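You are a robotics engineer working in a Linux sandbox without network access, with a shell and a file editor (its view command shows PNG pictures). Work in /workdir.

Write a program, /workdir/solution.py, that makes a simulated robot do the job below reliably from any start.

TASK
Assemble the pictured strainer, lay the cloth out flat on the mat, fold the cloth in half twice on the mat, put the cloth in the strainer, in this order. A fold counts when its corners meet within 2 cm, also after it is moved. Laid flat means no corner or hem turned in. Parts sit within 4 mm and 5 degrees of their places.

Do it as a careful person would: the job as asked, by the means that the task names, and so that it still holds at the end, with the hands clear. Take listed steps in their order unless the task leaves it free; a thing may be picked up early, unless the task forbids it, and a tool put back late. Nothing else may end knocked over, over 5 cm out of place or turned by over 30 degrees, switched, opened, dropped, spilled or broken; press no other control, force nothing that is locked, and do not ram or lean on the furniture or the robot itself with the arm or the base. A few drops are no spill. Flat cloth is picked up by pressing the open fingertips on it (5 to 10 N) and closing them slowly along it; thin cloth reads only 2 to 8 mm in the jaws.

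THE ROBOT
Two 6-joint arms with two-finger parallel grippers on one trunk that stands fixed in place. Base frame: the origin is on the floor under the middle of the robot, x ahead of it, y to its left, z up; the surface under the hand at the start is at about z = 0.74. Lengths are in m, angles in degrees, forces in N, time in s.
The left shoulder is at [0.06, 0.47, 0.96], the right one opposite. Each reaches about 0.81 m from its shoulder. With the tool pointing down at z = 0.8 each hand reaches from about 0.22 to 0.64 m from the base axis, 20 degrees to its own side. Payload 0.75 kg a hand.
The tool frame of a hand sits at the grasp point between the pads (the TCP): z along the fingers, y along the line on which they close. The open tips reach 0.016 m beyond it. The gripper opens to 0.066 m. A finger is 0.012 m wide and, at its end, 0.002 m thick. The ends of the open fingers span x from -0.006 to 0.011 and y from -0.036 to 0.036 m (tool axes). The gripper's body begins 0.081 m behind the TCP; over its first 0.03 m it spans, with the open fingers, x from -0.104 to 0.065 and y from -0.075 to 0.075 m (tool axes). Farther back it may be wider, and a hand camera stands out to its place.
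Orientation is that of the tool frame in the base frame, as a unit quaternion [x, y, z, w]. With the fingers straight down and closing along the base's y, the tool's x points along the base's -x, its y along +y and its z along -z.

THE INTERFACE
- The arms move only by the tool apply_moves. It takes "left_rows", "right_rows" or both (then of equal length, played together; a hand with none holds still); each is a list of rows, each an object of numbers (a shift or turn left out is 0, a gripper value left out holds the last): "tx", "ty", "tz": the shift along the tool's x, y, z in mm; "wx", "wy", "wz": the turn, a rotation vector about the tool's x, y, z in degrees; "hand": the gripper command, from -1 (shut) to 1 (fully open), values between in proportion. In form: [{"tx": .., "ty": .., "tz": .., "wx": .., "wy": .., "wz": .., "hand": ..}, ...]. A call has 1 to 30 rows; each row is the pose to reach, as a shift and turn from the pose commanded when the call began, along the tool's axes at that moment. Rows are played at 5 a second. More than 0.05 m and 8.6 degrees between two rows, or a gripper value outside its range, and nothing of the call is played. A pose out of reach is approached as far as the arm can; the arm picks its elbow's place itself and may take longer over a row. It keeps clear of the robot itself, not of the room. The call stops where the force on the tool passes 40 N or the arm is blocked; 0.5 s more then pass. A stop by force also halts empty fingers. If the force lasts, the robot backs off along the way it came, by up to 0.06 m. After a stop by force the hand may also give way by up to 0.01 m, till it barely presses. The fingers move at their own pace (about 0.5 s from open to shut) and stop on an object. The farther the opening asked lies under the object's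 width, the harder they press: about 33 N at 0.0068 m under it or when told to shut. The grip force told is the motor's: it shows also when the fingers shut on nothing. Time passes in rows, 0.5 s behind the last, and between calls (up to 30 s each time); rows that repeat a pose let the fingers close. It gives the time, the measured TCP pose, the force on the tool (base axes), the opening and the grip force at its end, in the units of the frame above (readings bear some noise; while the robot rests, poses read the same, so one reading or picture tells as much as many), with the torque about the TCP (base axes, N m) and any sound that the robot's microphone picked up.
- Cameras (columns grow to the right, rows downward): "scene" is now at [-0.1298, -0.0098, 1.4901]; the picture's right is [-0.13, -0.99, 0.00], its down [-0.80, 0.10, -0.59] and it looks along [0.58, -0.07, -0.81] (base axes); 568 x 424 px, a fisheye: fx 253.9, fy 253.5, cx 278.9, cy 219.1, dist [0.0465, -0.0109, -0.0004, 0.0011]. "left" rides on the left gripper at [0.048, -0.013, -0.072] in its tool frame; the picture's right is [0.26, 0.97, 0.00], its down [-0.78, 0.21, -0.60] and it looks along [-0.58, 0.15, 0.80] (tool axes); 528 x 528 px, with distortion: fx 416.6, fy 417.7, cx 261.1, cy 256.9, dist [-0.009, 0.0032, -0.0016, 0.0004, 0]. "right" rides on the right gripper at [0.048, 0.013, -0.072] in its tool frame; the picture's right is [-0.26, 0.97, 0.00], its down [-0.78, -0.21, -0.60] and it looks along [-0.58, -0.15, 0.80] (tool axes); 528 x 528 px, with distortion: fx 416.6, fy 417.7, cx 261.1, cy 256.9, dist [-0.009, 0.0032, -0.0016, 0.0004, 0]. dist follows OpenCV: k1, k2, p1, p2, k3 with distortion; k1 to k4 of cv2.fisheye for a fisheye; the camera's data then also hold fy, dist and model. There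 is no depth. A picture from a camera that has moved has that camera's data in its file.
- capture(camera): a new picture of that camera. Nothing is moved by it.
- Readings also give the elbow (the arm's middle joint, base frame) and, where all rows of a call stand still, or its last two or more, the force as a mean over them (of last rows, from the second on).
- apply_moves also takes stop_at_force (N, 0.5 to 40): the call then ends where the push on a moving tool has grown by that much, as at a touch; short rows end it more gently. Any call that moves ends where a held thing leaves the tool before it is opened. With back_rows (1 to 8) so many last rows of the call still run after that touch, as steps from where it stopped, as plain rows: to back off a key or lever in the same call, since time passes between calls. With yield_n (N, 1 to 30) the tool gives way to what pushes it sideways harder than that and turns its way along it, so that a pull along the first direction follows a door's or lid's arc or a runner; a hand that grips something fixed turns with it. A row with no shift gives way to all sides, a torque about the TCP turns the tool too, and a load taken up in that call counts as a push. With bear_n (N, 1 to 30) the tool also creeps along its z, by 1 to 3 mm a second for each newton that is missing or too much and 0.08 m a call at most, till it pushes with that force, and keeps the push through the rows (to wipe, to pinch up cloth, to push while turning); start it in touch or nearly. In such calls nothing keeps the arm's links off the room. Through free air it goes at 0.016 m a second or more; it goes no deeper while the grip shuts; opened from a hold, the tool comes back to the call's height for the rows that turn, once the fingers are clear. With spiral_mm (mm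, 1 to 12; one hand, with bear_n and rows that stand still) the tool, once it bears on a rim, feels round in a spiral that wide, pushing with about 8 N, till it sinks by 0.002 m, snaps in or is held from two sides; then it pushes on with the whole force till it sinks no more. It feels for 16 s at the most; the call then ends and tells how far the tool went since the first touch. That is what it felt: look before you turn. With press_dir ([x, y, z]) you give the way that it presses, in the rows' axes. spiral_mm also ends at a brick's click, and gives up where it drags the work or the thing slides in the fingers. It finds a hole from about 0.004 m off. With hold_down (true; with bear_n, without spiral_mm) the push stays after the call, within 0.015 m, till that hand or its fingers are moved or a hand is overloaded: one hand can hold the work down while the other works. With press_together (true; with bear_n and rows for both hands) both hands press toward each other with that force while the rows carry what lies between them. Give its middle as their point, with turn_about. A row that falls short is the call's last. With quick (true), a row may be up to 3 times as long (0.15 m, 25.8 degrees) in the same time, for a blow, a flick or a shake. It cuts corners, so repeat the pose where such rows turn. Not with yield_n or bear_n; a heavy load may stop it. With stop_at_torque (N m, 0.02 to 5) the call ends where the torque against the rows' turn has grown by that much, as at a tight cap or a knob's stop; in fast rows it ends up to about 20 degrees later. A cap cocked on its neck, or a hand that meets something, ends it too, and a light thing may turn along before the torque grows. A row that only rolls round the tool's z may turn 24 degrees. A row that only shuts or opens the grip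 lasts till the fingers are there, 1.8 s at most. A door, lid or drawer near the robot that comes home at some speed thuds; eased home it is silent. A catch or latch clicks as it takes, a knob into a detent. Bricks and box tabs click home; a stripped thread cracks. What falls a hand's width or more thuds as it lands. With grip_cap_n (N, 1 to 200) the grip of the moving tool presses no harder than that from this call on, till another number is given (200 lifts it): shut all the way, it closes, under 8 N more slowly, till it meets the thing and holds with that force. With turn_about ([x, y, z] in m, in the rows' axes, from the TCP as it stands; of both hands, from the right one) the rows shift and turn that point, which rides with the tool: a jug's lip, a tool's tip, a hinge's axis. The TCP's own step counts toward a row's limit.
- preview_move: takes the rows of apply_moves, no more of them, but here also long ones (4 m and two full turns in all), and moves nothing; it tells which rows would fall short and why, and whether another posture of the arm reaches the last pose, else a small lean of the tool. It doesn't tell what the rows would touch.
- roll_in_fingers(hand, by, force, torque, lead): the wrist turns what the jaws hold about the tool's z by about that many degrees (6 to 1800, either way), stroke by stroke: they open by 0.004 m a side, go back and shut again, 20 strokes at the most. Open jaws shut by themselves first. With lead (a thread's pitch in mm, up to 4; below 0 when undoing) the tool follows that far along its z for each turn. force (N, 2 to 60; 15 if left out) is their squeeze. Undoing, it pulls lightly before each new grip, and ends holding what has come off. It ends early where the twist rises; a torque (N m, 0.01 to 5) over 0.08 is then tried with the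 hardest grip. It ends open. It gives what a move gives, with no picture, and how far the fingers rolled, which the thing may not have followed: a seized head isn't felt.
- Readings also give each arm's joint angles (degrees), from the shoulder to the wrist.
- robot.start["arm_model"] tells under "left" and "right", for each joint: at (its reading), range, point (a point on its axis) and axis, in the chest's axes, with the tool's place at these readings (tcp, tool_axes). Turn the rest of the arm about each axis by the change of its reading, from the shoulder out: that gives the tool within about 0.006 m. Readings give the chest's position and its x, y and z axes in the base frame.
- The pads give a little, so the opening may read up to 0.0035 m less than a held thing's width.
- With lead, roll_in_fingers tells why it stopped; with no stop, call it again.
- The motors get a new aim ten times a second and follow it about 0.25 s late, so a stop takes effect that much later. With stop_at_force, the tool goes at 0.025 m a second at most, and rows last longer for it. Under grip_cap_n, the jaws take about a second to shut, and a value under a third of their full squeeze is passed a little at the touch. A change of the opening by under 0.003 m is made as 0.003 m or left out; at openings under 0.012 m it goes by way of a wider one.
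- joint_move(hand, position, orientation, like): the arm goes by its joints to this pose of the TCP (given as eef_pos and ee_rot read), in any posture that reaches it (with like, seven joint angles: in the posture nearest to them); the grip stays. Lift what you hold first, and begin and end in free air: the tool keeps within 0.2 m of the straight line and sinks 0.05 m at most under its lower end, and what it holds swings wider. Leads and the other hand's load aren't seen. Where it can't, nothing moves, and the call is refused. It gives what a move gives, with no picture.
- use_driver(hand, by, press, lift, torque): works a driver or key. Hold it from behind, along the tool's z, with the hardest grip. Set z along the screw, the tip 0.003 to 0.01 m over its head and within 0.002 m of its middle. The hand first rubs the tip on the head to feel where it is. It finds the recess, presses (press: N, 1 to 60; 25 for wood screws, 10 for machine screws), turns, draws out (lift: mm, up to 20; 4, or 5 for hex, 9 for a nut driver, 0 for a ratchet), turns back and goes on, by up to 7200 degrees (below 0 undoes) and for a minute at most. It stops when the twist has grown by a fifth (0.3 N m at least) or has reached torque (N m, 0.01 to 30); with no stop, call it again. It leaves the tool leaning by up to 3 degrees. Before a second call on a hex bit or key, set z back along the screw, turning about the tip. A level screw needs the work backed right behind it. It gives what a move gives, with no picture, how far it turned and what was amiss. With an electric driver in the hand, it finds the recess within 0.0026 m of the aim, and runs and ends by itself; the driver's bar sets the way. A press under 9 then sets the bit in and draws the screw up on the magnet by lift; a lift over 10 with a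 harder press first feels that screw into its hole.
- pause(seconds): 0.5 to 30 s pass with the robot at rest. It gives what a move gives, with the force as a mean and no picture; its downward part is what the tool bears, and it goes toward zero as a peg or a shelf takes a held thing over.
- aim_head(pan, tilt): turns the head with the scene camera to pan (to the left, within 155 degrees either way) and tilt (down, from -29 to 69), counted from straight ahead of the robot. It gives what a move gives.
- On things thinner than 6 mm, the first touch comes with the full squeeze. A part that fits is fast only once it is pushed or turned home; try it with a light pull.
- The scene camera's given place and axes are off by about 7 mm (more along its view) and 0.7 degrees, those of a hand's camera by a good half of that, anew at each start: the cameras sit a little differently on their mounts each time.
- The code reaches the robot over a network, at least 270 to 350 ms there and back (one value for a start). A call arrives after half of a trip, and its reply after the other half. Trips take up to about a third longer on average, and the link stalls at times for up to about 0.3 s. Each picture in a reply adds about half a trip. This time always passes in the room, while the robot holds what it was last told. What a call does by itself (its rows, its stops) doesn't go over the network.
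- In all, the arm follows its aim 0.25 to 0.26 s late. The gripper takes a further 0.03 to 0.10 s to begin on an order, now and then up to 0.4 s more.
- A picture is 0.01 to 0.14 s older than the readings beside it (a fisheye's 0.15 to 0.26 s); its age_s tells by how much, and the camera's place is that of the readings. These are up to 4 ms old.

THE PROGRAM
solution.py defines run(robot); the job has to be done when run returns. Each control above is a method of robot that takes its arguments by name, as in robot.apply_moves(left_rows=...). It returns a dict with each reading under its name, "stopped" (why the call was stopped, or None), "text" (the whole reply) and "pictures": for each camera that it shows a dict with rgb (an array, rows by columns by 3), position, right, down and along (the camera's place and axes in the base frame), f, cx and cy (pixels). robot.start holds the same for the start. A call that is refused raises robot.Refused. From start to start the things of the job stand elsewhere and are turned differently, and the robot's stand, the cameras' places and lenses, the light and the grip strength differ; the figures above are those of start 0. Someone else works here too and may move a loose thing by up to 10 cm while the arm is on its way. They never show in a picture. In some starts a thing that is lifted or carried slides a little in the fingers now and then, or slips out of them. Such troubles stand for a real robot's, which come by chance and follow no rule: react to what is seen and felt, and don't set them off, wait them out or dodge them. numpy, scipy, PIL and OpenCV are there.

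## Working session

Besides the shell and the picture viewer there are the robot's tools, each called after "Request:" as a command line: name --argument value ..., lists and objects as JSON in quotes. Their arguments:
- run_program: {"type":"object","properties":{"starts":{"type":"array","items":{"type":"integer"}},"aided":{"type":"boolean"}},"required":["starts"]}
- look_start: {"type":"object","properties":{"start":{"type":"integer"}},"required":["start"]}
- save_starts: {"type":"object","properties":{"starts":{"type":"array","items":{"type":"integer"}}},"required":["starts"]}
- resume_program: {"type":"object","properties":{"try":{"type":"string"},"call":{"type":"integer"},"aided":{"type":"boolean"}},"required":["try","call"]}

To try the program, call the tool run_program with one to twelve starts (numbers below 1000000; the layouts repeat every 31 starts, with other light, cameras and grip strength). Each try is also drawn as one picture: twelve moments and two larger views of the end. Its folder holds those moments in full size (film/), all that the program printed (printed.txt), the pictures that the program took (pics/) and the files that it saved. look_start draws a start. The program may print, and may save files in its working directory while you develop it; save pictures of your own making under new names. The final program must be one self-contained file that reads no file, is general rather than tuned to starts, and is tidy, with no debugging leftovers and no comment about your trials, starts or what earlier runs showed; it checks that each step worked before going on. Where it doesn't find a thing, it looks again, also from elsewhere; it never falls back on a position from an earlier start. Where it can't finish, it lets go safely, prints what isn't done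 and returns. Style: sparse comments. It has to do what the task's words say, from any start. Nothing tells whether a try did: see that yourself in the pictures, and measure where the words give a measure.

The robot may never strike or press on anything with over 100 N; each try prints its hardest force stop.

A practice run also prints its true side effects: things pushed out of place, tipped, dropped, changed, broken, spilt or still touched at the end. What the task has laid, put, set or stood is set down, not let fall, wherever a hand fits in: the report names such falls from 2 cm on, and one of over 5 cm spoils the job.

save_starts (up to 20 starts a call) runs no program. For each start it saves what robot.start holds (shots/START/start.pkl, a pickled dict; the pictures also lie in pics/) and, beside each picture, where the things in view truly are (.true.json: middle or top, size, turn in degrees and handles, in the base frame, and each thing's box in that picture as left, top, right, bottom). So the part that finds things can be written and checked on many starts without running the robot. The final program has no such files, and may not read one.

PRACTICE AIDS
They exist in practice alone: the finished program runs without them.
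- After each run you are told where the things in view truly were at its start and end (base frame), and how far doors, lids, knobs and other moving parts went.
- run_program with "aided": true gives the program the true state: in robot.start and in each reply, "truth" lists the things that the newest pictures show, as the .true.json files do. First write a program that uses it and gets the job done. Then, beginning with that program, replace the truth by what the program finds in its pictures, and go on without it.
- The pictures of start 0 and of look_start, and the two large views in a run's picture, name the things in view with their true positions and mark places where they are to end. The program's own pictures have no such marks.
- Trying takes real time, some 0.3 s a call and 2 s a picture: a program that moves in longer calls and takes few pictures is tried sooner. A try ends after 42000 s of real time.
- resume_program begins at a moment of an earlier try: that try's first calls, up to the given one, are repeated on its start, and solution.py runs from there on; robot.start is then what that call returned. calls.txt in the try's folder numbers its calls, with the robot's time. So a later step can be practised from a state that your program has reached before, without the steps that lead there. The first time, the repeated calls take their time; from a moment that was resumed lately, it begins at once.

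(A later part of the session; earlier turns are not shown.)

```bash
cd /workdir && cat src/20_arm.py
```

```text
# ---------------------------------------------------------------- arms

JOINTS = [0, 1, 3, 4, 5, 6]
FULL_OPEN = 0.066
TIP = 0.016
# The soft joints: spring rates, sag per N m of gravity torque and half the friction band.
STIFFNESS = np.array([43.0, 265.0, 227.0, 10.4, 37.0, 10.4])
SAG = np.radians([0.0, 0.19, 0.22, 1.6, 0.6, 0.0])
BAND = np.radians([0.22, 0.58, 0.35, 0.08, 0.05, 0.2])
# Spread of the unknown errors: the arm's base pose, the joints' zeros and the camera's mount.
ERROR_SPREAD = np.r_[[0.005] * 3, [0.01] * 3, [0.015] * 3, [0.05] * 3, [0.003] * 3, [0.005] * 3]
SAFE_HEIGHT = 0.87
FOREARM_RADIUS = 0.03
HAND = Shape([[(-8, -22, -30), (8, 22, 0)], [(-18, -46, -81), (18, 46, -30)], [(-35, -76, -102), (35, 76, -76)],
              [(-122, -25, -150), (0, 25, -100)], [(30, -27, -100), (65, 27, -66)], [(-35, -35, -230), (35, 35, -100)]],
             None, spacing=15)
HAND_CORNERS = np.array([corner for box in HAND.boxes for corner in itertools.product(*box.T)])


def tips(T):
    return apply(T, [0, 0, TIP])


def hand_gap(A, B):
    return min(HAND.distance(A, apply(B, HAND.points)), HAND.distance(B, apply(A, HAND.points)))


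def arm_gap(joints):
    """The least distance between the two arms' hands and forearms at these joint angles."""
    hands = [arm.tool(q) for arm, q in joints.items()]
    forearms = [np.linspace(*arm.chain(q)[1][[2, 4]], 20) for arm, q in joints.items()]
    return min(hand_gap(*hands), *(HAND.distance(T, line) - FOREARM_RADIUS for T, line in zip(hands, forearms[::-1])))


class Arm:
    """Kinematics, calibration and command state of one arm. Joint angles are as the motors read them."""

    def __init__(self, name, start):
        model = start['arm_model'][name]
        chest = np.array(start['chest position'])
        self.name = name
        self.side = 1 if name == 'left' else -1
        self.home = np.radians(model['at'])[JOINTS]
        self.limits = np.radians(model['range'])[JOINTS]
        self.points = np.array(model['point'])[JOINTS] + chest
        self.axes = unit(np.array(model['axis'])[JOINTS])
        self.tcp = pose(np.array(model['tcp']) + chest, orthonormal(np.array(model['tool_axes']).T))
        self.shoulder = self.points[1]
        camera = View(start['pictures'][name], 1)
        self.given_mount, self.lens = inverse(self.tcp) @ camera.given, (camera.f, camera.c)
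        self.set_errors(np.zeros(18))
        self.q = self.goal = self.aim = self.home.copy()
        self.lost = True
        self.way = np.zeros(6)
        self.bias = np.zeros(6)
        self.width = start[name + '_width']
        self.balance = np.ones(3)
        self.fingers = None

    def set_errors(self, errors):
        self.base = nudged(pose(self.shoulder), errors[:6]) @ pose(-self.shoulder)
        self.zeros = errors[6:12]
        self.mount = nudged(self.given_mount, errors[12:])

    def chain(self, q):
        R, t = np.eye(3), np.zeros(3)
        points, axes = np.empty((6, 3)), np.empty((6, 3))
        for i in range(6):
            points[i], axes[i] = R @ self.points[i] + t, R @ self.axes[i]
            Q = turn(axes[i] * (q[i] - self.home[i]))
            R, t = Q @ R, Q @ (t - points[i]) + points[i]
        return pose(t, R) @ self.tcp, points, axes

    def jacobian(self, q):
        T, points, axes = self.chain(q)
        return T, np.r_[np.cross(axes, T[:3, 3] - points).T, axes.T]

    def solve(self, target, q):
        """Joint angles that put the nominal chain at the target, or None."""
        for _ in range(30):
            T, J = self.jacobian(q)
            error = difference(target, T)
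            if np.abs(error).max() < 2e-5:
                return q
            step = np.linalg.solve(J.T @ J + 1e-6 * np.eye(6), J.T @ error)
            q = q + step * min(1, 0.6 / np.abs(step).max())
        return None

    def tool(self, q=None):
        """Where the tool truly is."""
        return self.base @ self.chain((self.q if q is None else q) + self.zeros)[0]

    def reach(self, T, near=None, margin=3.0):
        """Joint angles for a true tool pose, elbow up and clear of the trunk, limits and singularities, or None."""
        target = inverse(self.base) @ T
        wrist = apply(target, [0, 0, -norm(self.points[4] - self.tcp[:3, 3])])
        if (np.abs(wrist) < [0.18, 0.25, 1.09]).all() or (np.abs(apply(target, HAND_CORNERS)) < [0.162, 0.19, 0.97]).all(1).any():
            return None
        wrist = wrist - self.shoulder
        if norm(wrist) > norm(self.points[2] - self.shoulder) + norm(self.points[4] - self.points[2]):
            return None
        if near is None:
            q = np.radians([heading(wrist) * self.axes[0, 2], 20, 95, 0, 50, 0])
            seed, _, axes = self.chain(q)
            q[5] = difference(target, seed)[3:] @ axes[5]
        else:
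            q = near + self.zeros
        q = self.solve(target, q)
        if q is None:
            return None
        q = wrap(q, 2 * np.pi) - self.zeros
        low = np.maximum(self.limits[:, 0], np.radians([-180, -180, 22, -110, 8, -180]))
        high = np.minimum(self.limits[:, 1], np.radians([180, 180, 165, 110, 180, 180]))
        return q if np.all((q > low + np.radians(margin)) & (q < high - np.radians(margin))) else None

    def command(self, q, force):
        """The joint command that brings the arm to q against gravity and friction, and pushes with force."""
        T, points, axes = self.chain(q)
        masses = [((points[1] + points[2]) / 2, 0.8, 1), ((points[2] + points[4]) / 2, 0.7, 2),
                  (points[4] + 0.09 * T[:3, 2], 0.6, 5)]
        gravity = sum((np.cross(p - points, -9.8 * m * UP) * axes).sum(1) * (np.arange(6) <= last)
                      for p, m, last in masses)
        torque = np.cross(axes, T[:3, 3] - points) @ force
        return q - SAG * gravity + BAND * self.way + self.bias + torque / STIFFNESS

    def read(self, reply):
        q = np.radians(reply[self.name + '_joint angles'])[JOINTS]
        T, J = self.jacobian(q)
        error = np.array(reply[self.name + '_eef_pos']) - T[:3, 3]
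        self.q = q + J[:3].T @ np.linalg.solve(J[:3] @ J[:3].T + 0.01 * np.eye(3), error)
        self.width = reply[self.name + '_width']
        self.grip_force = reply[self.name + '_grasp_force']

    def bearing(self, p):
        return heading(np.asarray(p)[:2] - self.shoulder[:2])

    def drawn_in(self, T, distance):
        return shifted(T, -toward(self.bearing(T[:3, 3])) * distance)

    def leaned_out(self, R, p, degrees):
        return turn(np.cross(toward(self.bearing(p)), UP) * np.radians(degrees)) @ R

    def viewpoint(self, target, R, distance, pixel_row=-0.2):
        """The tool pose from which the hand camera sees the target, a little off the fingers' side of the picture."""
        ray = R @ self.mount[:3, :3] @ unit([0, pixel_row, 1])
        return pose(target - ray * distance - R @ self.mount[:3, 3], R)


class Rig:
    """The robot: both arms, in true poses, and the cameras."""

    def __init__(self, robot):
        self.robot = robot
        self.left, self.right = self.arms = Arm('left', robot.start), Arm('right', robot.start)
        self.scene_error = np.zeros(6)
        self.scene_balance = np.ones(3)
        self.stopped = None
        self.holding = []

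    def other(self, arm):
        return self.right if arm is self.left else self.left

    def take(self, reply):
        for arm in self.arms:
            arm.read(reply)
        self.stopped = reply['stopped'] or next((line for line in reply['text'].splitlines() if 'out of reach' in line), None)

    def look(self, arm=None):
        """A picture of the arm's hand camera, or of the scene camera."""
        name = arm.name if arm else 'scene'
        picture = self.robot.capture(camera=name)['pictures'][name]
        if arm is None:
            view = View(picture, self.scene_balance)
            view.T = nudged(view.given, self.scene_error)
        else:
            view = View(picture, arm.balance, arm.fingers)
            q = arm.solve(view.given @ inverse(arm.given_mount), arm.q)
            view.q = arm.q = arm.q if q is None else q
            view.T = arm.tool() @ arm.mount
        view.arm = arm
        dbg_view(view)  # DBG
        return view

    def rise(self, arm, height, width=None):
        """Straight up, drawing in toward the shoulder if the arm would not reach."""
        T = arm.tool(arm.goal)
        for inward in np.arange(0, 0.2, 0.01):
            goal = arm.drawn_in(shifted(T, UP * height), inward)
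            if arm.reach(goal, arm.goal) is not None:
                return self.move(arm, goal, step=0.025, width=width)

    def look_at(self, arm, target, yaw, lean, distance, pixel_row=-0.1):
        """A picture of the target from the reachable pose nearest to the wanted one."""
        for extra in (0, 4, 8, 12, 16, 20, 24, 28, 32, 36, 40, 45, 50, -8, -16, -24):
            R = arm.leaned_out(tool_down(yaw, lean), target, extra)
            T = arm.viewpoint(target, R, distance + 0.002 * max(extra, 0), pixel_row)
            if T[2, 3] > SAFE_HEIGHT and arm.reach(T, margin=4) is not None and self.way({arm: T}):
                self.go({arm: T})
                return [self.look(arm)]
        return []

    def rest(self, seconds):
        self.take(self.robot.pause(seconds=seconds))

    def sync(self, arm, q):
        """Go to q by a joint move, after which the commanded pose is known."""
        arm.way, arm.bias = np.sign(q - arm.q), np.zeros(6)
        aim = arm.command(q, np.zeros(3))
        T = arm.chain(aim)[0]
        with contextlib.suppress(self.robot.Refused):
            self.take(self.robot.joint_move(hand=arm.name, position=T[:3, 3].tolist(),
                                            orientation=Rotation.from_matrix(T[:3, :3]).as_quat().tolist(),
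                                            like=np.insert(np.degrees(aim), 2, 0.0).tolist()))
            arm.goal, arm.aim, arm.lost = q, aim, False

    def play(self, paths, widths=None, forces=None, **options):
        """Follow joint paths of equal length. Widths and forces may be given per arm, as one value or one per row."""
        count = len(next(iter(paths.values())))
        aims, grips = {}, {}
        for arm, path in paths.items():
            push = np.broadcast_to((forces or {}).get(arm, np.zeros(3)), (count, 3))
            aims[arm] = [arm.aim]
            for before, q, force in zip([arm.goal] + list(path), path, push):
                arm.way = np.where(np.abs(q - before) > np.radians(0.03), np.sign(q - before), arm.way)
                aims[arm].append(arm.command(q, force))
            if (widths or {}).get(arm) is not None:
                grips[arm] = np.broadcast_to(widths[arm], count)
            arm.goal = path[-1]
        rows = []
        for i in range(count):
            steps = [difference(arm.chain(a[i + 1])[0], arm.chain(a[i])[0]) for arm, a in aims.items()]
            parts = int(max(max(norm(s[:3]) / 0.048, np.degrees(norm(s[3:])) / 8.3) for s in steps)) + 1
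            rows += [(i, {arm: a[i] + (a[i + 1] - a[i]) * k / parts for arm, a in aims.items()})
                     for k in range(1, parts + 1)]
        for first in range(0, len(rows), 30):
            batch = rows[first:first + 30]
            call = {arm.name + '_rows': [self.row(arm, row[arm], grips[arm][i] if arm in grips else None)
                                         for i, row in batch] for arm in paths}
            self.take(self.robot.apply_moves(**call, **options))
            for arm in paths:
                arm.aim = batch[-1][1][arm]
            dbg_play(self, paths, forces, first + 30 >= len(rows))  # DBG
            if self.stopped:
                for arm in paths:
                    arm.goal, arm.lost, arm.bias = arm.q, True, np.zeros(6)
                    arm.aim = arm.command(arm.q, np.zeros(3))
                return False
        return True

    @staticmethod
    def row(arm, aim, width):
        step = inverse(arm.chain(arm.aim)[0]) @ arm.chain(aim)[0]
        values = np.r_[step[:3, 3] * 1000, np.degrees(rotvec(step[:3, :3]))]
        row = dict(zip(('tx', 'ty', 'tz', 'wx', 'wy', 'wz'), values.tolist()))
        if width is not None:
            row['hand'] = float(np.clip(2 * width / FULL_OPEN - 1, -1, 1))
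        return row

    @staticmethod
    def lines(routes, step, begin=None):
        """Joint paths along straight lines through each arm's poses, all arms passing them together."""
        paths = {arm: [begin[arm] if begin else arm.goal] for arm in routes}
        for leg in zip(*routes.values()):
            starts = [arm.tool(paths[arm][-1]) for arm in routes]
            moves = [difference(T, S) for T, S in zip(leg, starts)]
            count = int(max(max(norm(m[:3]) / step, np.degrees(norm(m[3:])) / 7) for m in moves)) + 1
            for arm, S, m in zip(routes, starts, moves):
                for k in range(1, count + 1):
                    T = nudged(S, m * k / count)
                    detours = (D for d in np.arange(0, 0.08, 0.003) for D in (arm.drawn_in(T, d), shifted(T, [d / 2, 0, 0])))
                    q = next((q for q in (arm.reach(D, paths[arm][-1], margin=0) for D in detours) if q is not None), None)
                    if q is None or np.abs(q - paths[arm][-1]).max() > 1:
                        raise Failed(f'the {arm.name} arm does not reach its way')
                    paths[arm].append(q)
        return {arm: path[1:] for arm, path in paths.items()}

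    def follow(self, routes, step=0.035, **options):
        for arm, route in routes.items():
            arm.bias = arm.bias * np.exp(-norm(route[-1][:3, 3] - arm.tool(arm.goal)[:3, 3]) / 0.1)
        return self.play(self.lines(routes, step), **options)

    def move(self, arm, *poses, step=0.035, width=None, force=np.zeros(3), **options):
        return self.follow({arm: poses}, step, widths={arm: width}, forces={arm: force}, **options)

    def travel(self, goals, widths=None):
        """Free moves by the joints, for hands that are above the things on the table."""
        paths = {}
        for arm, T in goals.items():
            q = arm.reach(T, margin=0)
            if q is None:
                raise Failed(f'the {arm.name} arm does not reach its goal')
            if arm.lost:
                self.sync(arm, arm.q)
            paths[arm], arm.bias = q, np.zeros(6)
        count = 1
        for arm, q in paths.items():
            marks = [arm.tool(arm.goal + (q - arm.goal) * t) for t in np.linspace(0, 1, 9)]
            moves = np.array([difference(b, a) for a, b in zip(marks, marks[1:])])
            count = max(count, int(8 * max(norm(moves[:, :3]).max() / 0.044, np.degrees(norm(moves[:, 3:]).max()) / 7.8)) + 1)
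        return self.play({arm: np.linspace(arm.goal, q, count + 1)[1:] for arm, q in paths.items()},
                         widths if isinstance(widths, dict) else dict.fromkeys(paths, widths))

    def way(self, goals):
        """Stages of free moves to the goals in which the arms keep apart, or None."""
        def apart(stages):
            joints = [{arm: arm.goal for arm in self.arms}]
            for stage in stages:
                joints.append(joints[-1] | {arm: arm.reach(T, margin=0) for arm, T in stage.items()})
            return all(q is not None for qs in joints for q in qs.values()) and all(
                arm_gap({arm: a[arm] + (b[arm] - a[arm]) * t for arm in a}) > least
                for a, b in zip(joints, joints[1:]) for t in np.linspace(0.1, 1, 12))

        least = min(0.008, arm_gap({arm: arm.goal for arm in self.arms}))
        free = [arm for arm in self.arms if arm not in self.holding]
        back = {arm: shifted(arm.tool(arm.goal), [0, 0.09 * arm.side, 0.01]) for arm in free}
        short = {arm: shifted(T, [0, 0.09 * arm.side, 0.01]) for arm, T in goals.items()}
        parked = {arm: self.parked(arm) for arm in free}
        ways = [[goals], [short, goals], [back, goals], [back, short, goals], [parked, goals], [back, parked, goals],
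                [parked, short, goals]]
        return next(filter(apart, ways), None)

    def go(self, goals, widths=FULL_OPEN):
        """Free moves at a safe height; a free arm makes room."""
        for _ in range(3):
            for arm in self.arms:
                if arm not in self.holding and tips(arm.tool())[2] < SAFE_HEIGHT - 0.025:
                    self.rise(arm, SAFE_HEIGHT - tips(arm.tool(arm.goal))[2])
            way = self.way(goals)
            dbg('NO WAY') if not way else None  # DBG
            if way and all(self.travel(stage, widths) for stage in way):
                return
            for arm in set(self.arms) - set(self.holding):
                with contextlib.suppress(Failed):
                    self.move(arm, shifted(arm.tool(arm.goal), [0, 0.05 * arm.side, 0]))
        raise Failed('the hands are in each other\'s way')

    def settle(self, arms, tolerance=0.001, turn_tolerance=0.5, tries=4):
        """Correct what sag and friction have left between the arms and their goals."""
        for _ in range(tries):
            off = [arm for arm in arms if not self.arrived(arm, tolerance, turn_tolerance)]
            if not off:
                return True
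            for arm in off:
                error = arm.goal - arm.q
                error[np.abs(error) < np.radians([0.05, 0.05, 0.05, 0.12, 0.08, 0.25])] = 0
                arm.way = np.where(error * arm.way > 0, arm.way, np.where(error == 0, arm.way, np.sign(error) * 0.9))
                arm.bias = arm.bias + 0.7 * np.clip(error, -0.04, 0.04)
            self.play({arm: [arm.goal] for arm in off})
        return all(self.arrived(arm, tolerance, turn_tolerance) for arm in arms)

    @staticmethod
    def arrived(arm, tolerance, turn_tolerance):
        error = difference(arm.tool(arm.goal), arm.tool())
        return norm(error[:3]) < tolerance and np.degrees(norm(error[3:])) < turn_tolerance

    def grip(self, arms, width, force=np.zeros(3), **options):
        return self.play({arm: [arm.goal] for arm in arms}, {arm: width for arm in arms},
                         {arm: force for arm in arms}, **options)

    @staticmethod
    def parked(arm):
        return pose([0.34, 0.56 * arm.side, 0.98], tool_down(0))

    def park(self, *arms):
        away = [arm for arm in arms or self.arms if norm(difference(arm.tool(), self.parked(arm))) > 0.05 or arm.width < 0.06]
        if away:
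            self.go({arm: self.parked(arm) for arm in away})
```

```bash
cd /workdir && cat src/60_cloth_vision.py && cat exp/e7.py
```

```text
# ---------------------------------------------------------------- seeing the cloth

SIDE = 0.27
STRIPE = 0.035
Corner = collections.namedtuple('Corner', 'place inward angle doubt index')


def stripes(view):
    return ramp(view.red, 0.2, 0.5) * ramp(view.blue, -0.36, -0.26) * ~view.dark


def linen(view):
    """How much each pixel looks like the cloth. Paper is told from it by being a little bluer."""
    pale = ramp(view.blue, -0.34, -0.25) * ramp(view.red, -0.07, -0.01) * ramp(view.blue, 0.03, -0.02) * ~view.dark
    plain = (pale > 0.9) & (view.red < 0.1)
    striped = plain & (blur(stripes(view), 3) > 0.02)
    if striped.sum() < 30:
        return pale
    paper = plain & (blur((view.blue - np.median(view.blue[striped]) - 0.036) * plain, 2.5) > 0)
    paper = cv2.morphologyEx(np.uint8(paper), cv2.MORPH_OPEN, disc(2))
    count, labels, stats, _ = cv2.connectedComponentsWithStats(paper)
    sheets = np.isin(labels, np.flatnonzero(stats[:, cv2.CC_STAT_AREA] > 500)) & (paper > 0)
    return pale * (1 - cv2.dilate(np.uint8(sheets), disc(3)))


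def cloth_places(view):
    """Where the scene camera shows bright, faintly striped patches on the table, the likeliest first."""
    plan = Plan([0.51, 0, TABLE + 0.015], 0.28, 0.67, 0.003)
    pale, red, light, seen = plan.map(view, linen(view), view.red, view.light)
    patch = cv2.morphologyEx(np.uint8((pale > 0.5) & (light > np.median(light[seen]) + 0.1)), cv2.MORPH_OPEN, disc(3))
    count, labels, _, middles = cv2.connectedComponentsWithStats(patch)
    lines = ramp(red - cv2.morphologyEx(red, cv2.MORPH_OPEN, disc(3)), 0.03, 0.1) * cv2.erode(patch, disc(2))
    weights = np.bincount(labels.ravel(), lines.ravel(), count)
    return [plan.place(middles[i, ::-1]) for i in np.argsort(-weights)[:2] if weights[i] > 3]


def line_through(points):
    """A point on the line that fits the points, and its direction."""
    line = cv2.fitLine(np.float32(points[:, :2] * 1000), cv2.DIST_HUBER, 2, 0.01, 0.001).ravel().astype(float)
    return at(line[2:] / 1000, points[0, 2]), at(line[:2], 0)


def crossing(a, b):
    return a[0] + a[1] * np.linalg.lstsq(np.c_[a[1], -b[1]], b[0] - a[0], rcond=None)[0][0]


class Sight:
    """The cloth's footprint as the views show it."""

    def __init__(self, views, centre, half=0.3, step=0.001):
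        self.views = views
        for view in views:
            hands = cv2.morphologyEx(np.uint8(view.dark), cv2.MORPH_OPEN, disc(6))
            view.hidden = view.hidden | (cv2.dilate(hands, disc(8)) > 0)
        self.plan = plan = Plan(centre + UP * 0.001, half, half, step)
        mask = (blur(hull(plan, views, linen), 1) > 0.5).astype(np.uint8)
        mask = cv2.morphologyEx(cv2.morphologyEx(mask, cv2.MORPH_OPEN, disc(0.002 / step)), cv2.MORPH_CLOSE, disc(0.003 / step))
        self.maps = [plan.map(view, stripes(view), view.light) for view in views]
        self.red, seen = np.max([(red * seen, seen) for red, _, seen in self.maps], 0)
        count, labels = cv2.connectedComponents(mask)
        weights = np.bincount(labels.ravel(), self.red.ravel() * mask.ravel(), count)
        mask = np.uint8((labels == np.argmax(weights)) & (mask > 0))
        contours = cv2.findContours(mask, cv2.RETR_EXTERNAL, cv2.CHAIN_APPROX_NONE)[0]
        self.mask = cv2.drawContours(mask, contours, -1, 1, -1) > 0
        self.outline = plan.place(contours[0][:, 0, ::-1]) if contours else np.zeros((0, 3))
        self.points = plan.points[self.mask]
        self.area = self.mask.sum() * (step / SIDE) ** 2
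        self.found = self.area > 0.06 and weights.max() * step ** 2 > 5e-5
        self.middle = (self.points.min(0) + self.points.max(0)) / 2 if self.found else centre
        self.seen = cv2.erode(np.uint8(seen), disc(3), borderValue=0)
        self.whole = self.found and plan.read(self.seen, self.outline).mean() > 0.995
        dbg_sight(self)  # DBG

    def inward(self, p, radius=0.03):
        near = self.points[norm(self.points[:, :2] - p[:2]) < radius]
        return unit(at(near.mean(0) - p, 0))

    def gap(self, p):
        return norm(self.outline[:, :2] - p[:2]).min()

    def walk(self, start, steps):
        return self.outline[(start + np.asarray(steps)) % len(self.outline)]

    def shading(self, p):
        """How unevenly the cloth round p is lit: little where it lies flat."""
        near = (norm(self.plan.points[..., :2] - p[:2]) < 0.022) & (cv2.erode(np.uint8(self.mask), disc(1)) > 0)
        samples = [light[near & seen & (red < 0.05)] for red, light, seen in self.maps]
        return np.mean([sample.std() for sample in samples if len(sample) > 40] or [0.1])

    def unlike_corner(self, place, inward):
        """How poorly the stripes near place match those of the cloth's corners, which have one beside either hem."""
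        along = np.arange(0.006, 0.034, 0.002)[:, None]
        misfits = []
        for u, v in itertools.permutations([spin(45) @ inward, spin(-45) @ inward]):
            stripe = max(self.plan.read(self.red, place + u * along + v * (gap + slope * (along - 0.006))).mean()
                         - abs(gap - STRIPE) / 0.04 - 0.7 * abs(slope)
                         for gap in STRIPE + np.linspace(-0.01, 0.01, 11) for slope in np.linspace(-0.3, 0.3, 7))
            margin = self.plan.read(self.red, place + u * along + v * np.arange(0.003, 0.022, 0.002)[:, None, None]).mean()
            misfits.append(1.8 * (1 - max(stripe, 0)) + 15 * min(margin, 0.1))
        return min(misfits)

    def corners(self):
        """The convex corners of the outline, those most like a corner of flat cloth first."""
        out, reach = self.outline, 22
        back, ahead = unit(np.roll(out, reach, 0) - out), unit(np.roll(out, -reach, 0) - out)
        sharpness = np.where(self.plan.read(self.mask, out + unit(back + ahead) * 0.006) > 0.5, (back * ahead).sum(1), -1)
        found = []
        for i in np.flatnonzero((sharpness >= maximum_filter1d(sharpness, 2 * reach, mode='wrap')) & (sharpness > -0.7)):
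            legs = [self.walk(i, way * np.arange(6, 34)) for way in (1, -1)]
            lines = [line_through(leg) for leg in legs]
            ways = [way * np.sign(way @ (leg[-1] - leg[0])) for (_, way), leg in zip(lines, legs)]
            angle, place = np.degrees(np.arccos(np.clip(ways[0] @ ways[1], -1, 1))), crossing(*lines)
            blunt, inward = min(self.gap(place), 0.015), unit(ways[0] + ways[1])
            place = place if blunt < 0.005 else out[i]
            doubt = (max(angle - 90, 0) / 29 + blunt / 0.03 + min(self.shading(out[i]), 0.1) / 0.042 + self.unlike_corner(place, inward)
                     + 3 * (self.plan.read(self.seen, place[None])[0] < 0.5))
            found.append(Corner(place, inward, angle, doubt, i))
        return sorted(found, key=lambda corner: corner.doubt)

    def legs(self, corner):
        """The points up to which the outline runs straight from the corner, both ways."""
        for way in (1, -1):
            walk = self.walk(corner.index, way * np.arange(130))
            bows = [np.abs(np.cross(walk[:n] - corner.place, unit(walk[n] - corner.place))[:, 2]).max() for n in range(20, 130)]
            yield walk[19 + np.argmax(np.r_[bows, 1] > 0.005)]

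    def off_hem(self, a, b):
        """How far the outline between two corners is from being a straight edge as long as the cloth's side."""
        count = wrap(b.index - a.index, len(self.outline))
        edge = self.walk(a.index, np.arange(abs(count) + 1, dtype=int) * int(np.sign(count)))
        bow = np.abs(np.cross(edge - a.place, unit(b.place - a.place))[:, 2]).max()
        return abs(norm(b.place - a.place) - SIDE) + bow

    def pairs(self):
        """Pairs of corners that may be neighbouring corners of the cloth, with their doubts, the likeliest first."""
        found = [(a.doubt + b.doubt + min(self.off_hem(a, b) / 0.02, 2), a, b) for a, b in itertools.combinations(self.corners, 2)
                 if 0.14 < norm(a.place - b.place) < SIDE + 0.025]
        return sorted(found, key=lambda pair: pair[0])

    def quad(self):
        """The crossings of four straight lines along the outline: near left, near right, far right and far left."""
        box = np.array([at(p, self.plan.z) for p in cv2.boxPoints(cv2.minAreaRect(np.float32(self.outline[:, :2])))])
        for band in (0.03, 0.012, 0.008):
            lines = []
            for a, b in zip(box, np.roll(box, -1, 0)):
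                along, across = ((self.outline - a) @ np.c_[unit(b - a), np.cross(unit(b - a), UP)]).T
                near = self.outline[(np.abs(across) < band) & (np.abs(along - norm(b - a) / 2) < 0.42 * norm(b - a))]
                lines.append(line_through(np.r_[near, [a, b]]))
            box = np.array([crossing(lines[i - 1], lines[i]) for i in range(4)])
        return np.array(sorted(box, key=lambda p: (heading(p - box.mean(0)) - 90) % 360))

    def rectangle(self):
        """The quad's corners as the outline has them, its side lengths, and how far the outline strays from it."""
        quad = self.quad()
        ends = list(zip(quad, np.roll(quad, -1, 0)))
        marks = np.concatenate([np.linspace(a, b, 60) for a, b in ends])
        distances = norm(marks[:, None, :2] - self.outline[None, :, :2])
        stray = max(distances.min(0).max(), distances.min(1).max())
        places = [corner.place for corner in self.corners]
        corners = np.array([min(places + [p], key=lambda q: norm(q - p) or 0.012) for p in quad])
        return corners, np.array([norm(b - a) for a, b in ends]), stray


def clear_sieve(rig, mat):
    work = Assembly(rig, mat)
    for _ in range(2):
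        t = truth('strain sieve')[0]
        sieve = pose(at(apply(mat, np.array(t['top']) - truth('mat')[0]['top']), TABLE), spin(wrap(t['yaw'], 90)))
        held = work.take_sieve(rig.left, sieve, 180)
        if held is not None:
            place = pose([0.37, 0.545, TABLE], sieve[:3, :3])
            rig.move(rig.left, *(T @ inverse(held) for T in (shifted(sieve, UP * 0.01), shifted(place, UP * 0.01), place)), step=0.03)
            work.let_go(rig.left, 0.026)
            return
        rig.look(rig.left)


def cloth_trials(robot, rig, mat, sieve, s, limit):
    work = Laundry(rig, mat, sieve)
    sight = None
    DBG.update(limit=limit, hems=s)

    def attempt(step, *a):
        if DBG['t'] > limit + 230:
            raise Overtime
        try:
            done = step(sight, *a)
        except Failed as e:
            dbg('TROUBLE', e); done = False
        if rig.holding:
            work.put_down()
        return done

    def report(tag, done, radius):
        sight = work.find(work.folded, radius if done else 0.19)
        q, sides, stray = sight.rectangle()
        dbg_cloth(tag, work, DBG['pairs'] or []); dbg('shape', done, sight.area, np.round(sides * 1000), stray)
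        return sight

    for t in range(6):
        k = s + 5 * t
        VARIANT.update(variant(k))
        dbg('VARIANT', s, t, VARIANT)
        sight = work.spread(sight)
        dbg_cloth('FLAT', work)
        for n in range(4):
            quad = sight.quad()
            lengths = norm(quad[:2] - quad[2:])
            if n and abs(lengths[0] - lengths[1]) < 0.008:
                break
            for corners in np.argsort(-lengths)[1 if n else 0:]:
                attempt(work.square_up, corners)
            sight = work.find(sight.middle)
            dbg_cloth('SQUARED', work); work.lies_flat(sight)
        done = attempt(work.fold_once)
        sight = report('FOLD1', done, 0.17)
        if done and sight.area < 0.62:
            done = attempt(work.fold_again)
            sight = report('FOLD2', done, 0.14)
            if done and sight.area < 0.36:
                attempt(work.pat)
                sight = report('PATTED', done, 0.14)
                done = attempt(work.stow, work.folded, 1 if work.side > 0 else 0)
                sight = report('MOVED', done, 0.14)
                VARIANT.update(inset=0.052 if VARIANT['inset'] < 0.05 else 0.04)
                done = attempt(work.stow, work.folded, 1)
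                sight = report('MOVED', done, 0.14)


def variant(k):
    return dict(inset=(0.052, 0.04)[k % 2], two_opening=(0.05, 0.06)[k // 2 % 2])


def run(robot):
    rig, mat, sieve = restore(robot)
    try:
        rig.take(robot.aim_head(pan=0, tilt=45))
        rig.park()
        clear_sieve(rig, mat)
        cloth_trials(robot, rig, mat, sieve, which(robot), LIMIT)
    except Overtime:
        dbg('OVERTIME')
    except Exception as e:
        dbg('FAILED', e, traceback.format_exc()); print('FAILED', e)


LIMIT = 420
```

```bash
cd /workdir && cat src/85_dbg.py && cat src/10_core.py
```

```text
# ---- debugging (development builds only)
import pickle, time, os, traceback, gc, ctypes
LIBC = ctypes.CDLL(None); LIBC.mallopt(-3, 131072); LIBC.mallopt(-1, 131072); LIBC.mallopt(-8, 1)
DBG = dict(hems=0, limit=1e9, calls=[], notes=[], t=0.0, truth={}, n=0, pics=0, file=None, draw=os.environ.get('DRAW'))
np.set_printoptions(suppress=True, precision=4, linewidth=200)


def dbg(*a):
    if DBG['file'] is None:
        DBG['file'] = open(os.environ.get('DBGLOG', 'dbg.txt'), 'w')
    print(f"[{DBG['n']} {DBG['t']:.0f}s p{DBG['pics']}]", *[np.round(x, 4) if isinstance(x, (float, np.ndarray)) else x for x in a], file=DBG['file'], flush=True)


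def note(tag, **k):
    DBG['notes'].append((tag, DBG['n'], k))


def dbg_view(view):
    view.index = DBG['pics']
    note('view', index=view.index, T=view.T, arm=view.arm.name if view.arm else None, cloth=DBG['truth'].get('cloth'))


def dbg_play(rig, paths, forces, last):
    if rig.stopped:
        dbg('STOPPED', rig.stopped)
    for arm in paths:
        if last:
            note('play', arm=arm.name, goal=arm.goal, q=arm.q, aim=arm.aim, way=arm.way, bias=arm.bias, n=len(paths[arm]), force=(forces or {}).get(arm), T=arm.tool(), G=arm.tool(arm.goal), width=arm.width)


def dbg_fit(pairs, T, seen, agree):
    if DBG['draw']:
        ims = {}
        for (shape, view), e in zip(pairs, seen):
            k = 3 if view.fisheye else 1.5
            if view not in ims:
                ims[view] = cv2.resize(np.ascontiguousarray(view.raw[..., ::-1]), None, fx=k, fy=k, interpolation=cv2.INTER_CUBIC)
            for pts, col in ((shape.outline(view, T)[1], (255, 0, 0)), (e[1], (0, 0, 255))):
                for u in pts:
                    cv2.circle(ims[view], tuple(int(x) for x in np.clip(((u + .5) * k - .5) * 8, -9999, 99999)), 9, col, -1, cv2.LINE_AA, 3)
        DBG['fits'] = DBG.get('fits', 0) + 1
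        for view, im in ims.items():
            cv2.putText(im, f'{agree:.2f}', (5, 40), 0, 0.8, (0, 255, 255), 2)
            cv2.imwrite(f"{DBG['draw']}/fit_{DBG['fits']:03d}_{view.index:03d}.png", im)


def mm(d):
    return np.round(np.asarray(d) * ([1000] * 3 + [57.3] * 3)[:np.shape(d)[-1]], 1)


def dbg_image(name, im):
    if DBG['draw']:
        cv2.imwrite(f"{DBG['draw']}/{name}_{DBG['pics']:03d}.png", im)


def truth(name):
    return DBG['truth'].get(name)


class Recorder:
    def __init__(s, robot):
        s.robot, s.start, s.Refused = robot, robot.start, robot.Refused
        s.keep(robot.start)

    def keep(s, r):
        DBG['t'] = r.get('time_s', DBG['t'])
        names = {t['name'] for t in r.get('truth') or []}
        for n in names:
            DBG['truth'][n] = [t for t in r['truth'] if t['name'] == n]

    def __getattr__(s, name):
        def call(**k):
            try:
                r = getattr(s.robot, name)(**k)
            except s.Refused as e:
                DBG['calls'].append((name, k, str(e))); dbg('REFUSED', name, e)
                raise
            if name == 'capture':
                gc.collect(); LIBC.malloc_trim(0)
            DBG['n'] += 1; DBG["pics"] += len(r.get("pictures", {})); s.keep(r)
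            DBG['calls'].append((name, k, {a: (b if a != 'pictures' else {c: {x: y for x, y in p.items() if x != 'rgb'} for c, p in b.items()}) for a, b in r.items()}))
            if 'sound' in r['text'] or 'heard' in r['text']:
                dbg('SOUND', [l for l in r['text'].split('\n') if 'sound' in l or 'heard' in l])
            return r
        return call


def recorded(fn):
    def run(robot):
        t0 = time.process_time()
        try:
            fn(Recorder(robot))
        except BaseException:
            dbg(traceback.format_exc())
            raise
        finally:
            dbg('cpu', time.process_time() - t0)
            if not os.environ.get('DBGLOG'):
                pickle.dump((robot.start, DBG['calls'], DBG['notes']), open('log.pkl', 'wb'))
    return run



def last_force(arm):
    return [c for c in DBG['calls'] if not isinstance(c[2], str)][-1][2].get(arm.name + '_ft_force')


def dbg_sight(s):
    note('sight', views=[v.index for v in s.views], centre=s.plan.points[s.plan.shape[0] // 2, s.plan.shape[1] // 2], cloth=DBG['truth'].get('cloth'))
    if DBG['draw']:
        ims = []
        for v in s.views:
            rgb, seen = s.plan.map(v, v.rgb)
            im = np.ascontiguousarray(np.uint8(np.clip(rgb * seen[..., None], 0, 255))[..., ::-1])
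            c = np.round(s.plan.cell(s.outline)).astype(int)
            im[c[:, 0], c[:, 1]] = (255, 0, 0)
            ims.append(im[::-1, ::-1])
        cv2.imwrite(f"{DBG['draw']}/sight_{DBG['pics']:03d}.png", np.hstack(ims))


SIGS = {0: (.275, .09, 1.066), 1: (.363, .208, 1.044), 2: (.418, .251, .985), 3: (.281, .069, 1.068), 4: (.328, .13, .984), 5: (.343, .087, 1.006), 6: (.333, .12, 1.039), 7: (.328, .132, 1.026), 8: (.275, .091, 1.062), 9: (.324, .144, 1.061), 10: (.336, .111, 1.033), 11: (.355, .221, 1.027), 12: (.374, .239, .985), 13: (.322, .146, 1.0), 14: (.321, .15, 1.04), 15: (.261, .126, 1.073)}


def which(robot):
    return min(SIGS, key=lambda s: norm(np.array(SIGS[s]) - robot.start['left_eef_pos']))


def true_corners(mat):
    c = np.array(truth('cloth')[0]['own_corners'])
    return apply(mat, c - truth('mat')[0]['top'])


def show(tag, mat):
    c = true_corners(mat)
    dbg(tag, 'open', truth('cloth')[0]['lies_open'], 'top', truth('cloth')[0]['top_z'], np.round((c - [0, mat[1, 3], MAT_TOP]) * 1000).astype(int).tolist(),
        'sides', np.round(norm(c - np.roll(c, -1, 0)) * 1000).astype(int))
    return c


def restore(robot):
    import zlib, base64
    states = pickle.loads(zlib.decompress(base64.b64decode(STATES)))
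    st = states[min(states, key=lambda k: abs(k - robot.start['time_s']))] if robot.start['time_s'] else states[-1 - which(robot)]
    rig = Rig.__new__(Rig)
    rig.robot, rig.stopped, rig.holding = robot, None, []
    rig.left, rig.right = rig.arms = Arm.__new__(Arm), Arm.__new__(Arm)
    rig.scene_error, rig.scene_balance = st['scene']
    for arm, name in zip(rig.arms, ('left', 'right')):
        arm.lens = (np.array([417., 417.]), np.array([261., 257.]))
        arm.__dict__.update(st['arms'][name])
    rig.rest(0.5)
    for arm in rig.arms:
        arm.goal, arm.lost = arm.q, True
    DBG['truth'] = {**st['truth'], **DBG['truth']}
    dbg('restored', st['start'])
    note('cal', mat=st['mat'], cams={a.name: (a.balance, a.fingers) for a in rig.arms} | {'scene': (rig.scene_balance, None)}, true_mat=np.array(truth('mat')[0]['top']))
    return rig, st['mat'], st['sieve']



def dbg_cloth(tag, work, pairs=None):
    if not truth('cloth'):
        return
    c = true_corners(work.mat)
    DBG['corners'] = c
    if pairs is None:
        return show(tag, work.mat)
    dbg(tag, 'open', truth('cloth')[0]['lies_open'], 'gaps', [(mm(c[a] - c[b]).round().astype(int).tolist(), int(round((c[a, 2] - MAT_TOP) * 1000))) for a, b in pairs],
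        'most', int(1000 * norm(c[:, None] - c[None]).max()), mm(c - [0, work.mat[1, 3], MAT_TOP]).round().astype(int).tolist())


def dbg_ids(work, p, count=1):
    return np.argsort(norm(true_corners(work.mat)[:, :2] - p[:2]))[:count].tolist() if truth('cloth') else [0] * count


def dbg_off(work, p):
    return int(1000 * norm(true_corners(work.mat)[:, :2] - p[:2]).min()) if truth('cloth') else -1


def dbg_widths(work):
    return [round(arm.width * 1000, 1) for arm in work.rig.arms]


class Overtime(Exception):
    pass


def dbg_time():
    if DBG['t'] > DBG['limit']:
        raise Overtime


def dbg_pairs(work, crease, closing):
    """Each corner on one side of the crease with the corner nearest to its mirror image."""
    if not truth('cloth'):
        return []
    c, n = true_corners(work.mat), toward(closing)
    side = (c - crease) @ n
    order = np.argsort(side)
    mirror = c - 2 * side[:, None] * n
    a, b = order[:2]; p, q = order[2:]
    return [(a, p), (b, q)] if norm(mirror[a] - c[p]) + norm(mirror[b] - c[q]) < norm(mirror[a] - c[q]) + norm(mirror[b] - c[p]) else [(a, q), (b, p)]


def dbg_flat(work):
    c = true_corners(work.mat)
    return truth('cloth')[0]['lies_open'] >= 0.94 and norm(c - np.roll(c, -1, 0)).min() > 0.244 and np.ptp(norm(c - np.roll(c, -1, 0))) < 0.025
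"""Assemble the strainer, lay the cloth flat, fold it twice and put it in the strainer."""
import collections
import contextlib
import functools
import itertools

import cv2
import numpy as np
from scipy.ndimage import map_coordinates, maximum_filter1d
from scipy.spatial.transform import Rotation

TABLE = 0.74
MAT_TOP = TABLE + 0.004
UP = np.array([0.0, 0.0, 1.0])


class Failed(Exception):
    """A step that could not be completed."""


# ---------------------------------------------------------------- geometry

def unit(v):
    v = np.asarray(v, float)
    return v / np.maximum(np.linalg.norm(v, axis=-1, keepdims=True), 1e-12)


def norm(v):
    return np.linalg.norm(v, axis=-1)


def turn(rotvec):
    return cv2.Rodrigues(np.asarray(rotvec, float))[0]


def rotvec(R):
    return Rotation.from_matrix(R).as_rotvec()


def spin(degrees):
    return turn(UP * np.radians(degrees))


def heading(v):
    return np.degrees(np.arctan2(v[1], v[0]))


def toward(degrees):
    return spin(degrees)[:, 0]


def wrap(degrees, period=360):
    return (degrees + period / 2) % period - period / 2


def at(p, z):
    return np.array([p[0], p[1], z], float)


def pose(p, R=np.eye(3)):
    T = np.eye(4)
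    T[:3, :3], T[:3, 3] = R, p
    return T


def apply(T, points):
    return np.asarray(points, float) @ T[:3, :3].T + T[:3, 3]


def inverse(T):
    return pose(-T[:3, :3].T @ T[:3, 3], T[:3, :3].T)


def shifted(T, v):
    return pose(T[:3, 3] + v, T[:3, :3])


def backed(T, distance):
    return shifted(T, -T[:3, 2] * distance)


def nudged(T, x):
    """T shifted by x[:3] and turned about its own origin by x[3:], in base axes."""
    return pose(T[:3, 3] + x[:3], turn(x[3:]) @ T[:3, :3])


def difference(A, B):
    """The nudge that takes B to A."""
    return np.r_[A[:3, 3] - B[:3, 3], rotvec(A[:3, :3] @ B[:3, :3].T)]


def orthonormal(M):
    U, _, V = np.linalg.svd(np.asarray(M, float))
    return U @ V


def tool_down(yaw, lean=0.0, lean_heading=None):
    """Fingers down, the hand camera looking along yaw; the tips then swung by lean toward lean_heading."""
    axis = np.cross(toward(yaw if lean_heading is None else lean_heading), UP)
    return turn(axis * np.radians(lean)) @ spin(yaw) @ np.diag([-1.0, 1.0, -1.0])


def least_squares(residuals, x, scale=1.0, steps=5):
    """Gauss-Newton with Cauchy weights; x is in units of its prior spread about zero."""
    x = np.array(x, float)
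    for _ in range(steps):
        r = residuals(x)
        J = np.stack([(residuals(x + 1e-3 * e) - r) / 1e-3 for e in np.eye(len(x))], 1)
        w = 1 / (1 + (r / scale) ** 2)
        x -= np.linalg.solve(J.T @ (J * w[:, None]) + np.eye(len(x)), J.T @ (w * r) + x)
    return x


def disc(radius):
    size = 2 * int(round(radius)) + 1
    return cv2.getStructuringElement(cv2.MORPH_ELLIPSE, (size, size))


def blur(image, sigma):
    return cv2.GaussianBlur(np.asarray(image, np.float32), (0, 0), sigma)


def largest(mask):
    count, labels, stats, _ = cv2.connectedComponentsWithStats(mask.astype(np.uint8))
    if count < 2:
        return np.zeros(mask.shape, bool)
    return labels == 1 + np.argmax(stats[1:, cv2.CC_STAT_AREA])


# ---------------------------------------------------------------- pictures

class View:
    """One picture with its lens, its pose T and colour features."""

    def __init__(self, picture, balance, hidden=None):
        self.raw = np.asarray(picture['rgb'])[..., :3]
        axes = np.array([picture['right'], picture['down'], picture['along']]).T
        self.given = self.T = pose(picture['position'], orthonormal(axes))
        self.f = np.array([picture['f'], picture.get('fy', picture['f'])])
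        self.c = np.array([picture['cx'], picture['cy']])
        self.dist = np.array(picture['dist'], float)
        self.fisheye = picture['model'] == 'fisheye'
        self.hidden = np.zeros(self.raw.shape[:2], bool) if hidden is None else hidden
        self.develop(balance)

    def develop(self, balance):
        self.rgb = self.raw.astype(np.float32) * np.float32(balance)
        logs = np.log(blur(self.rgb, 0.5 if self.fisheye else 0.8) + 4)
        self.red = logs[..., 0] - logs[..., 1]
        self.blue = logs[..., 2] - logs[..., 1]
        self.light = logs[..., 1]
        self.dark = self.raw.max(2) < 55

    @property
    def eye(self):
        return self.T[:3, 3]

    def project(self, points):
        X = (np.asarray(points, float) - self.eye) @ self.T[:3, :3]
        d = self.dist
        if self.fisheye:
            r = np.hypot(X[..., 0], X[..., 1]) + 1e-12
            t = np.arctan2(r, X[..., 2])
            gain = t * np.polyval([d[3], d[2], d[1], d[0], 1], t * t) / r
            return X[..., :2] * gain[..., None] * self.f + self.c
        z = np.maximum(X[..., 2], 1e-3)
        x, y = X[..., 0] / z, X[..., 1] / z
        r2 = np.minimum(x * x + y * y, 2)
        k = np.polyval([d[4], d[1], d[0], 1], r2)
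        u = x * k + 2 * d[2] * x * y + d[3] * (r2 + 2 * x * x)
        v = y * k + 2 * d[3] * x * y + d[2] * (r2 + 2 * y * y)
        return np.stack([u, v], -1) * self.f + self.c

    def own_rays(self, pixels):
        K = np.array([[self.f[0], 0, self.c[0]], [0, self.f[1], self.c[1]], [0, 0, 1]])
        undistort = cv2.fisheye.undistortPoints if self.fisheye else cv2.undistortPoints
        flat = undistort(np.asarray(pixels, float).reshape(-1, 1, 2), K, self.dist).reshape(-1, 2)
        return np.c_[flat, np.ones(len(flat))]

    def land(self, own_rays, z):
        rays = own_rays @ self.T[:3, :3].T
        return self.eye + rays * ((z - self.eye[2]) / rays[:, 2])[:, None]

    @staticmethod
    def sample(image, pixels, outside=0.0):
        return map_coordinates(np.asarray(image, np.float32), [pixels[..., 1], pixels[..., 0]], order=1, cval=outside)


class Plan:
    """A level grid onto which pictures are mapped; rows run along x, columns along y."""

    def __init__(self, centre, half_x, half_y, step):
        self.step = step
        self.origin = np.array([centre[0] - half_x, centre[1] - half_y])
        self.z = centre[2]
        self.shape = (int(round(2 * half_x / step)) + 1, int(round(2 * half_y / step)) + 1)
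        self.points = self.place(np.stack(np.indices(self.shape), -1))

    def place(self, cells):
        xy = self.origin + np.asarray(cells) * self.step
        return np.concatenate([xy, np.full(xy.shape[:-1] + (1,), self.z)], -1)

    def cell(self, points):
        return (np.asarray(points)[..., :2] - self.origin) / self.step

    def map(self, view, *images):
        """The images on the grid, and last where the view sees it."""
        uv = view.project(self.points).astype(np.float32)
        maps = [cv2.remap(np.asarray(i, np.float32), uv, None, cv2.INTER_LINEAR) for i in images + (~view.hidden,)]
        return maps[:-1] + [maps[-1] > 0.99]

    def read(self, image, points):
        return View.sample(image, self.cell(points)[..., ::-1])

    def box(self, mask):
        """Middle, side lengths and heading of the smallest rectangle round the mask."""
        centre, size, angle = cv2.minAreaRect(np.argwhere(mask).astype(np.float32))
        return self.place(centre), np.array(size) * self.step, angle
```

```bash
cd /workdir && ls runs/024_start1/pics | tail -40 | tr '\n' ' '; echo; grep -n -E "pinched|FOLD|lifted|gathered|laid|opened" runs/024_start1/dbg.txt | tail -24 | cut -c1-220; cat mont.py | head -30
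```

```text
136_left.json 136_left.png 137_right.json 137_right.png 139_left.json 139_left.png 140_right.json 140_right.png 154_left.json 154_left.png 155_right.json 155_right.png 157_left.json 157_left.png 158_right.json 158_right.png 171_scene.json 171_scene.png 178_left.json 178_left.png 179_right.json 179_right.png 198_scene.json 198_scene.png 204_left.json 204_left.png 206_right.json 206_right.png 217_left.json 217_left.png 218_right.json 218_right.png 243_left.json 243_left.png 244_right.json 244_right.png 267_left.json 267_left.png 268_right.json 268_right.png 
62:[105 218s p13] pinched [('left', 0.0, array([ 4.1, -4. ,  5.4])), ('right', 0.0, array([-2.9, -2.9,  0.4]))] [0, 0]
72:[121 252s p17] pinched [('left', 0.0, array([ 1.3, -0.8,  1.7])), ('right', 0.0, array([-1.1, -1.2,  1.9]))] [0, 0]
79:[136 282s p21] pinched [('left', 0.0022, array([0.8, 1.1, 1.7])), ('right', 0.0022, array([ 1.4, -0.3,  2. ]))] [40, 40]
80:[136 282s p21] gathered open 0.89 gaps [([243, 16, 7], 4), ([239, 17, 3], 0)] most 368 [[509, 96, 4], [520, -177, 0], [281, -194, -3], [266, 80, -3]]
81:[139 289s p21] lifted open 0.09 gaps [([4, 7, 2], 32), ([6, 7, 1], 34)] most 279 [[313, 109, 32], [312, -163, 34], [306, -170, 33], [309, 102, 30]]
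83:[141 296s p22] laid open 0.48 gaps [([1, 5, -2], 1), ([0, 6, 0], 9)] most 278 [[312, 107, 1], [313, -165, 9], [313, -171, 9], [311, 102, 3]]
85:[142 298s p22] opened open 0.52 gaps [([1, 5, -2], 1), ([0, 6, 0], 9)] most 278 [[312, 107, 1], [313, -165, 9], [313, -171, 9], [311, 102, 3]]
86:[147 307s p24] FOLD1 open 0.52 gaps [([1, 5, -2], 1), ([0, 6, 0], 9)] most 278 [[312, 107, 1], [313, -165, 9], [313, -171, 9], [311, 102, 3]]
90:[153 323s p24] pinched [('left', 0.0078, array([0.2, 0.8, 1.4])), ('right', 0.0089, array([0.6, 1.2, 4.3]))] [50, 50]
92:[160 334s p24] pinched [('left', 0.0081, array([ 3. , -0.8,  1.6])), ('right', 0.0089, array([-1.2,  2. ,  4.1]))] [38, 38]
93:[160 334s p24] gathered open 0.45 gaps [([-10, -243, 8], 9), ([-2, -229, 4], 8)] most 243 [[322, 95, 1], [314, -146, 8], [311, -148, 9], [317, 83, 4]]
94:[163 344s p24] lifted open 0.11 gaps [([33, -85, 36], 33), ([32, 58, -44], 1)] most 98 [[274, -13, -3], [320, -39, 1], [307, -98, 33], [288, -97, 45]]
96:[165 351s p25] laid open 0.3 gaps [([47, -101, -4], 5), ([-53, 63, -4], -1)] most 115 [[272, -8, 9], [278, -43, -1], [318, -109, 5], [331, -106, 3]]
98:[166 353s p25] opened open 0.32 gaps [([48, -100, -3], 6), ([-53, 63, -3], 0)] most 115 [[272, -8, 9], [280, -43, 0], [319, -108, 6], [332, -106, 3]]
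99:[171 362s p27] FOLD2 open 0.32 gaps [([42, -82, -4], 7), ([-68, 73, -1], 0)] most 114 [[278, -26, 11], [280, -43, 0], [319, -108, 7], [347, -116, 1]]
105:[178 380s p27] pinched [('right', 0.0, array([0.2, 0.2, 0.7]))] [0]
113:[189 402s p29] pinched [('right', 0.0, array([0.9, 0.1, 1.7]))] [66]
115:[195 411s p29] pinched [('right', 0.0, array([ 2.3, -2.5,  3. ]))] [66]
117:[201 421s p29] pinched [('right', 0.0, array([-0.8, -0.3,  3.9]))] [66]
118:[202 422s p29] opened open 0.32 gaps [([31, -12, -5], 1), ([-4, 10, 12], 9)] most 106 [[249, -58, 9], [253, -68, -3], [289, -125, 6], [320, -137, 1]]
124:[213 445s p31] pinched [('right', 0.0, array([ 1.8, -1.2,  0.7]))] [66]
126:[219 454s p31] pinched [('right', 0.0, array([ 3.4, -0.3,  2.8]))] [66]
128:[224 462s p31] pinched [('right', 0.0, array([1.8, 0.7, 1.3]))] [66]
129:[225 464s p31] opened open 0.32 gaps [([28, -13, -9], 1), ([-2, 10, 9], 6)] most 107 [[242, -57, 6], [244, -67, -3], [282, -127, 10], [310, -140, 1]]
import sys,cv2,numpy as np,os
def mont(files,out,cols=3,scale=1.0,rot=False):
    ims=[]
    for f in files:
        im=cv2.imread(f) if isinstance(f,str) else f
        if rot: im=cv2.rotate(im,cv2.ROTATE_180)
        if scale!=1: im=cv2.resize(im,None,fx=scale,fy=scale,interpolation=cv2.INTER_CUBIC if scale>1 else cv2.INTER_AREA)
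        im=np.ascontiguousarray(im)
        if isinstance(f,str): cv2.putText(im,os.path.basename(f)[:-4],(4,14),0,0.5,(0,0,255),1)
        ims.append(im)
    H=max(i.shape[0] for i in ims);W=max(i.shape[1] for i in ims)
    rows=-(-len(ims)//cols)
    o=np.zeros((rows*H,cols*W,3),np.uint8)
    for k,i in enumerate(ims):
        o[k//cols*H:k//cols*H+i.shape[0],k%cols*W:k%cols*W+i.shape[1]]=i
    cv2.imwrite(out,o)
if __name__=='__main__':
    a=sys.argv[1:]
    rot='-r' in a
    a=[x for x in a if x!='-r']
    mont(a[3:],a[0],int(a[1]),float(a[2]),rot)
```

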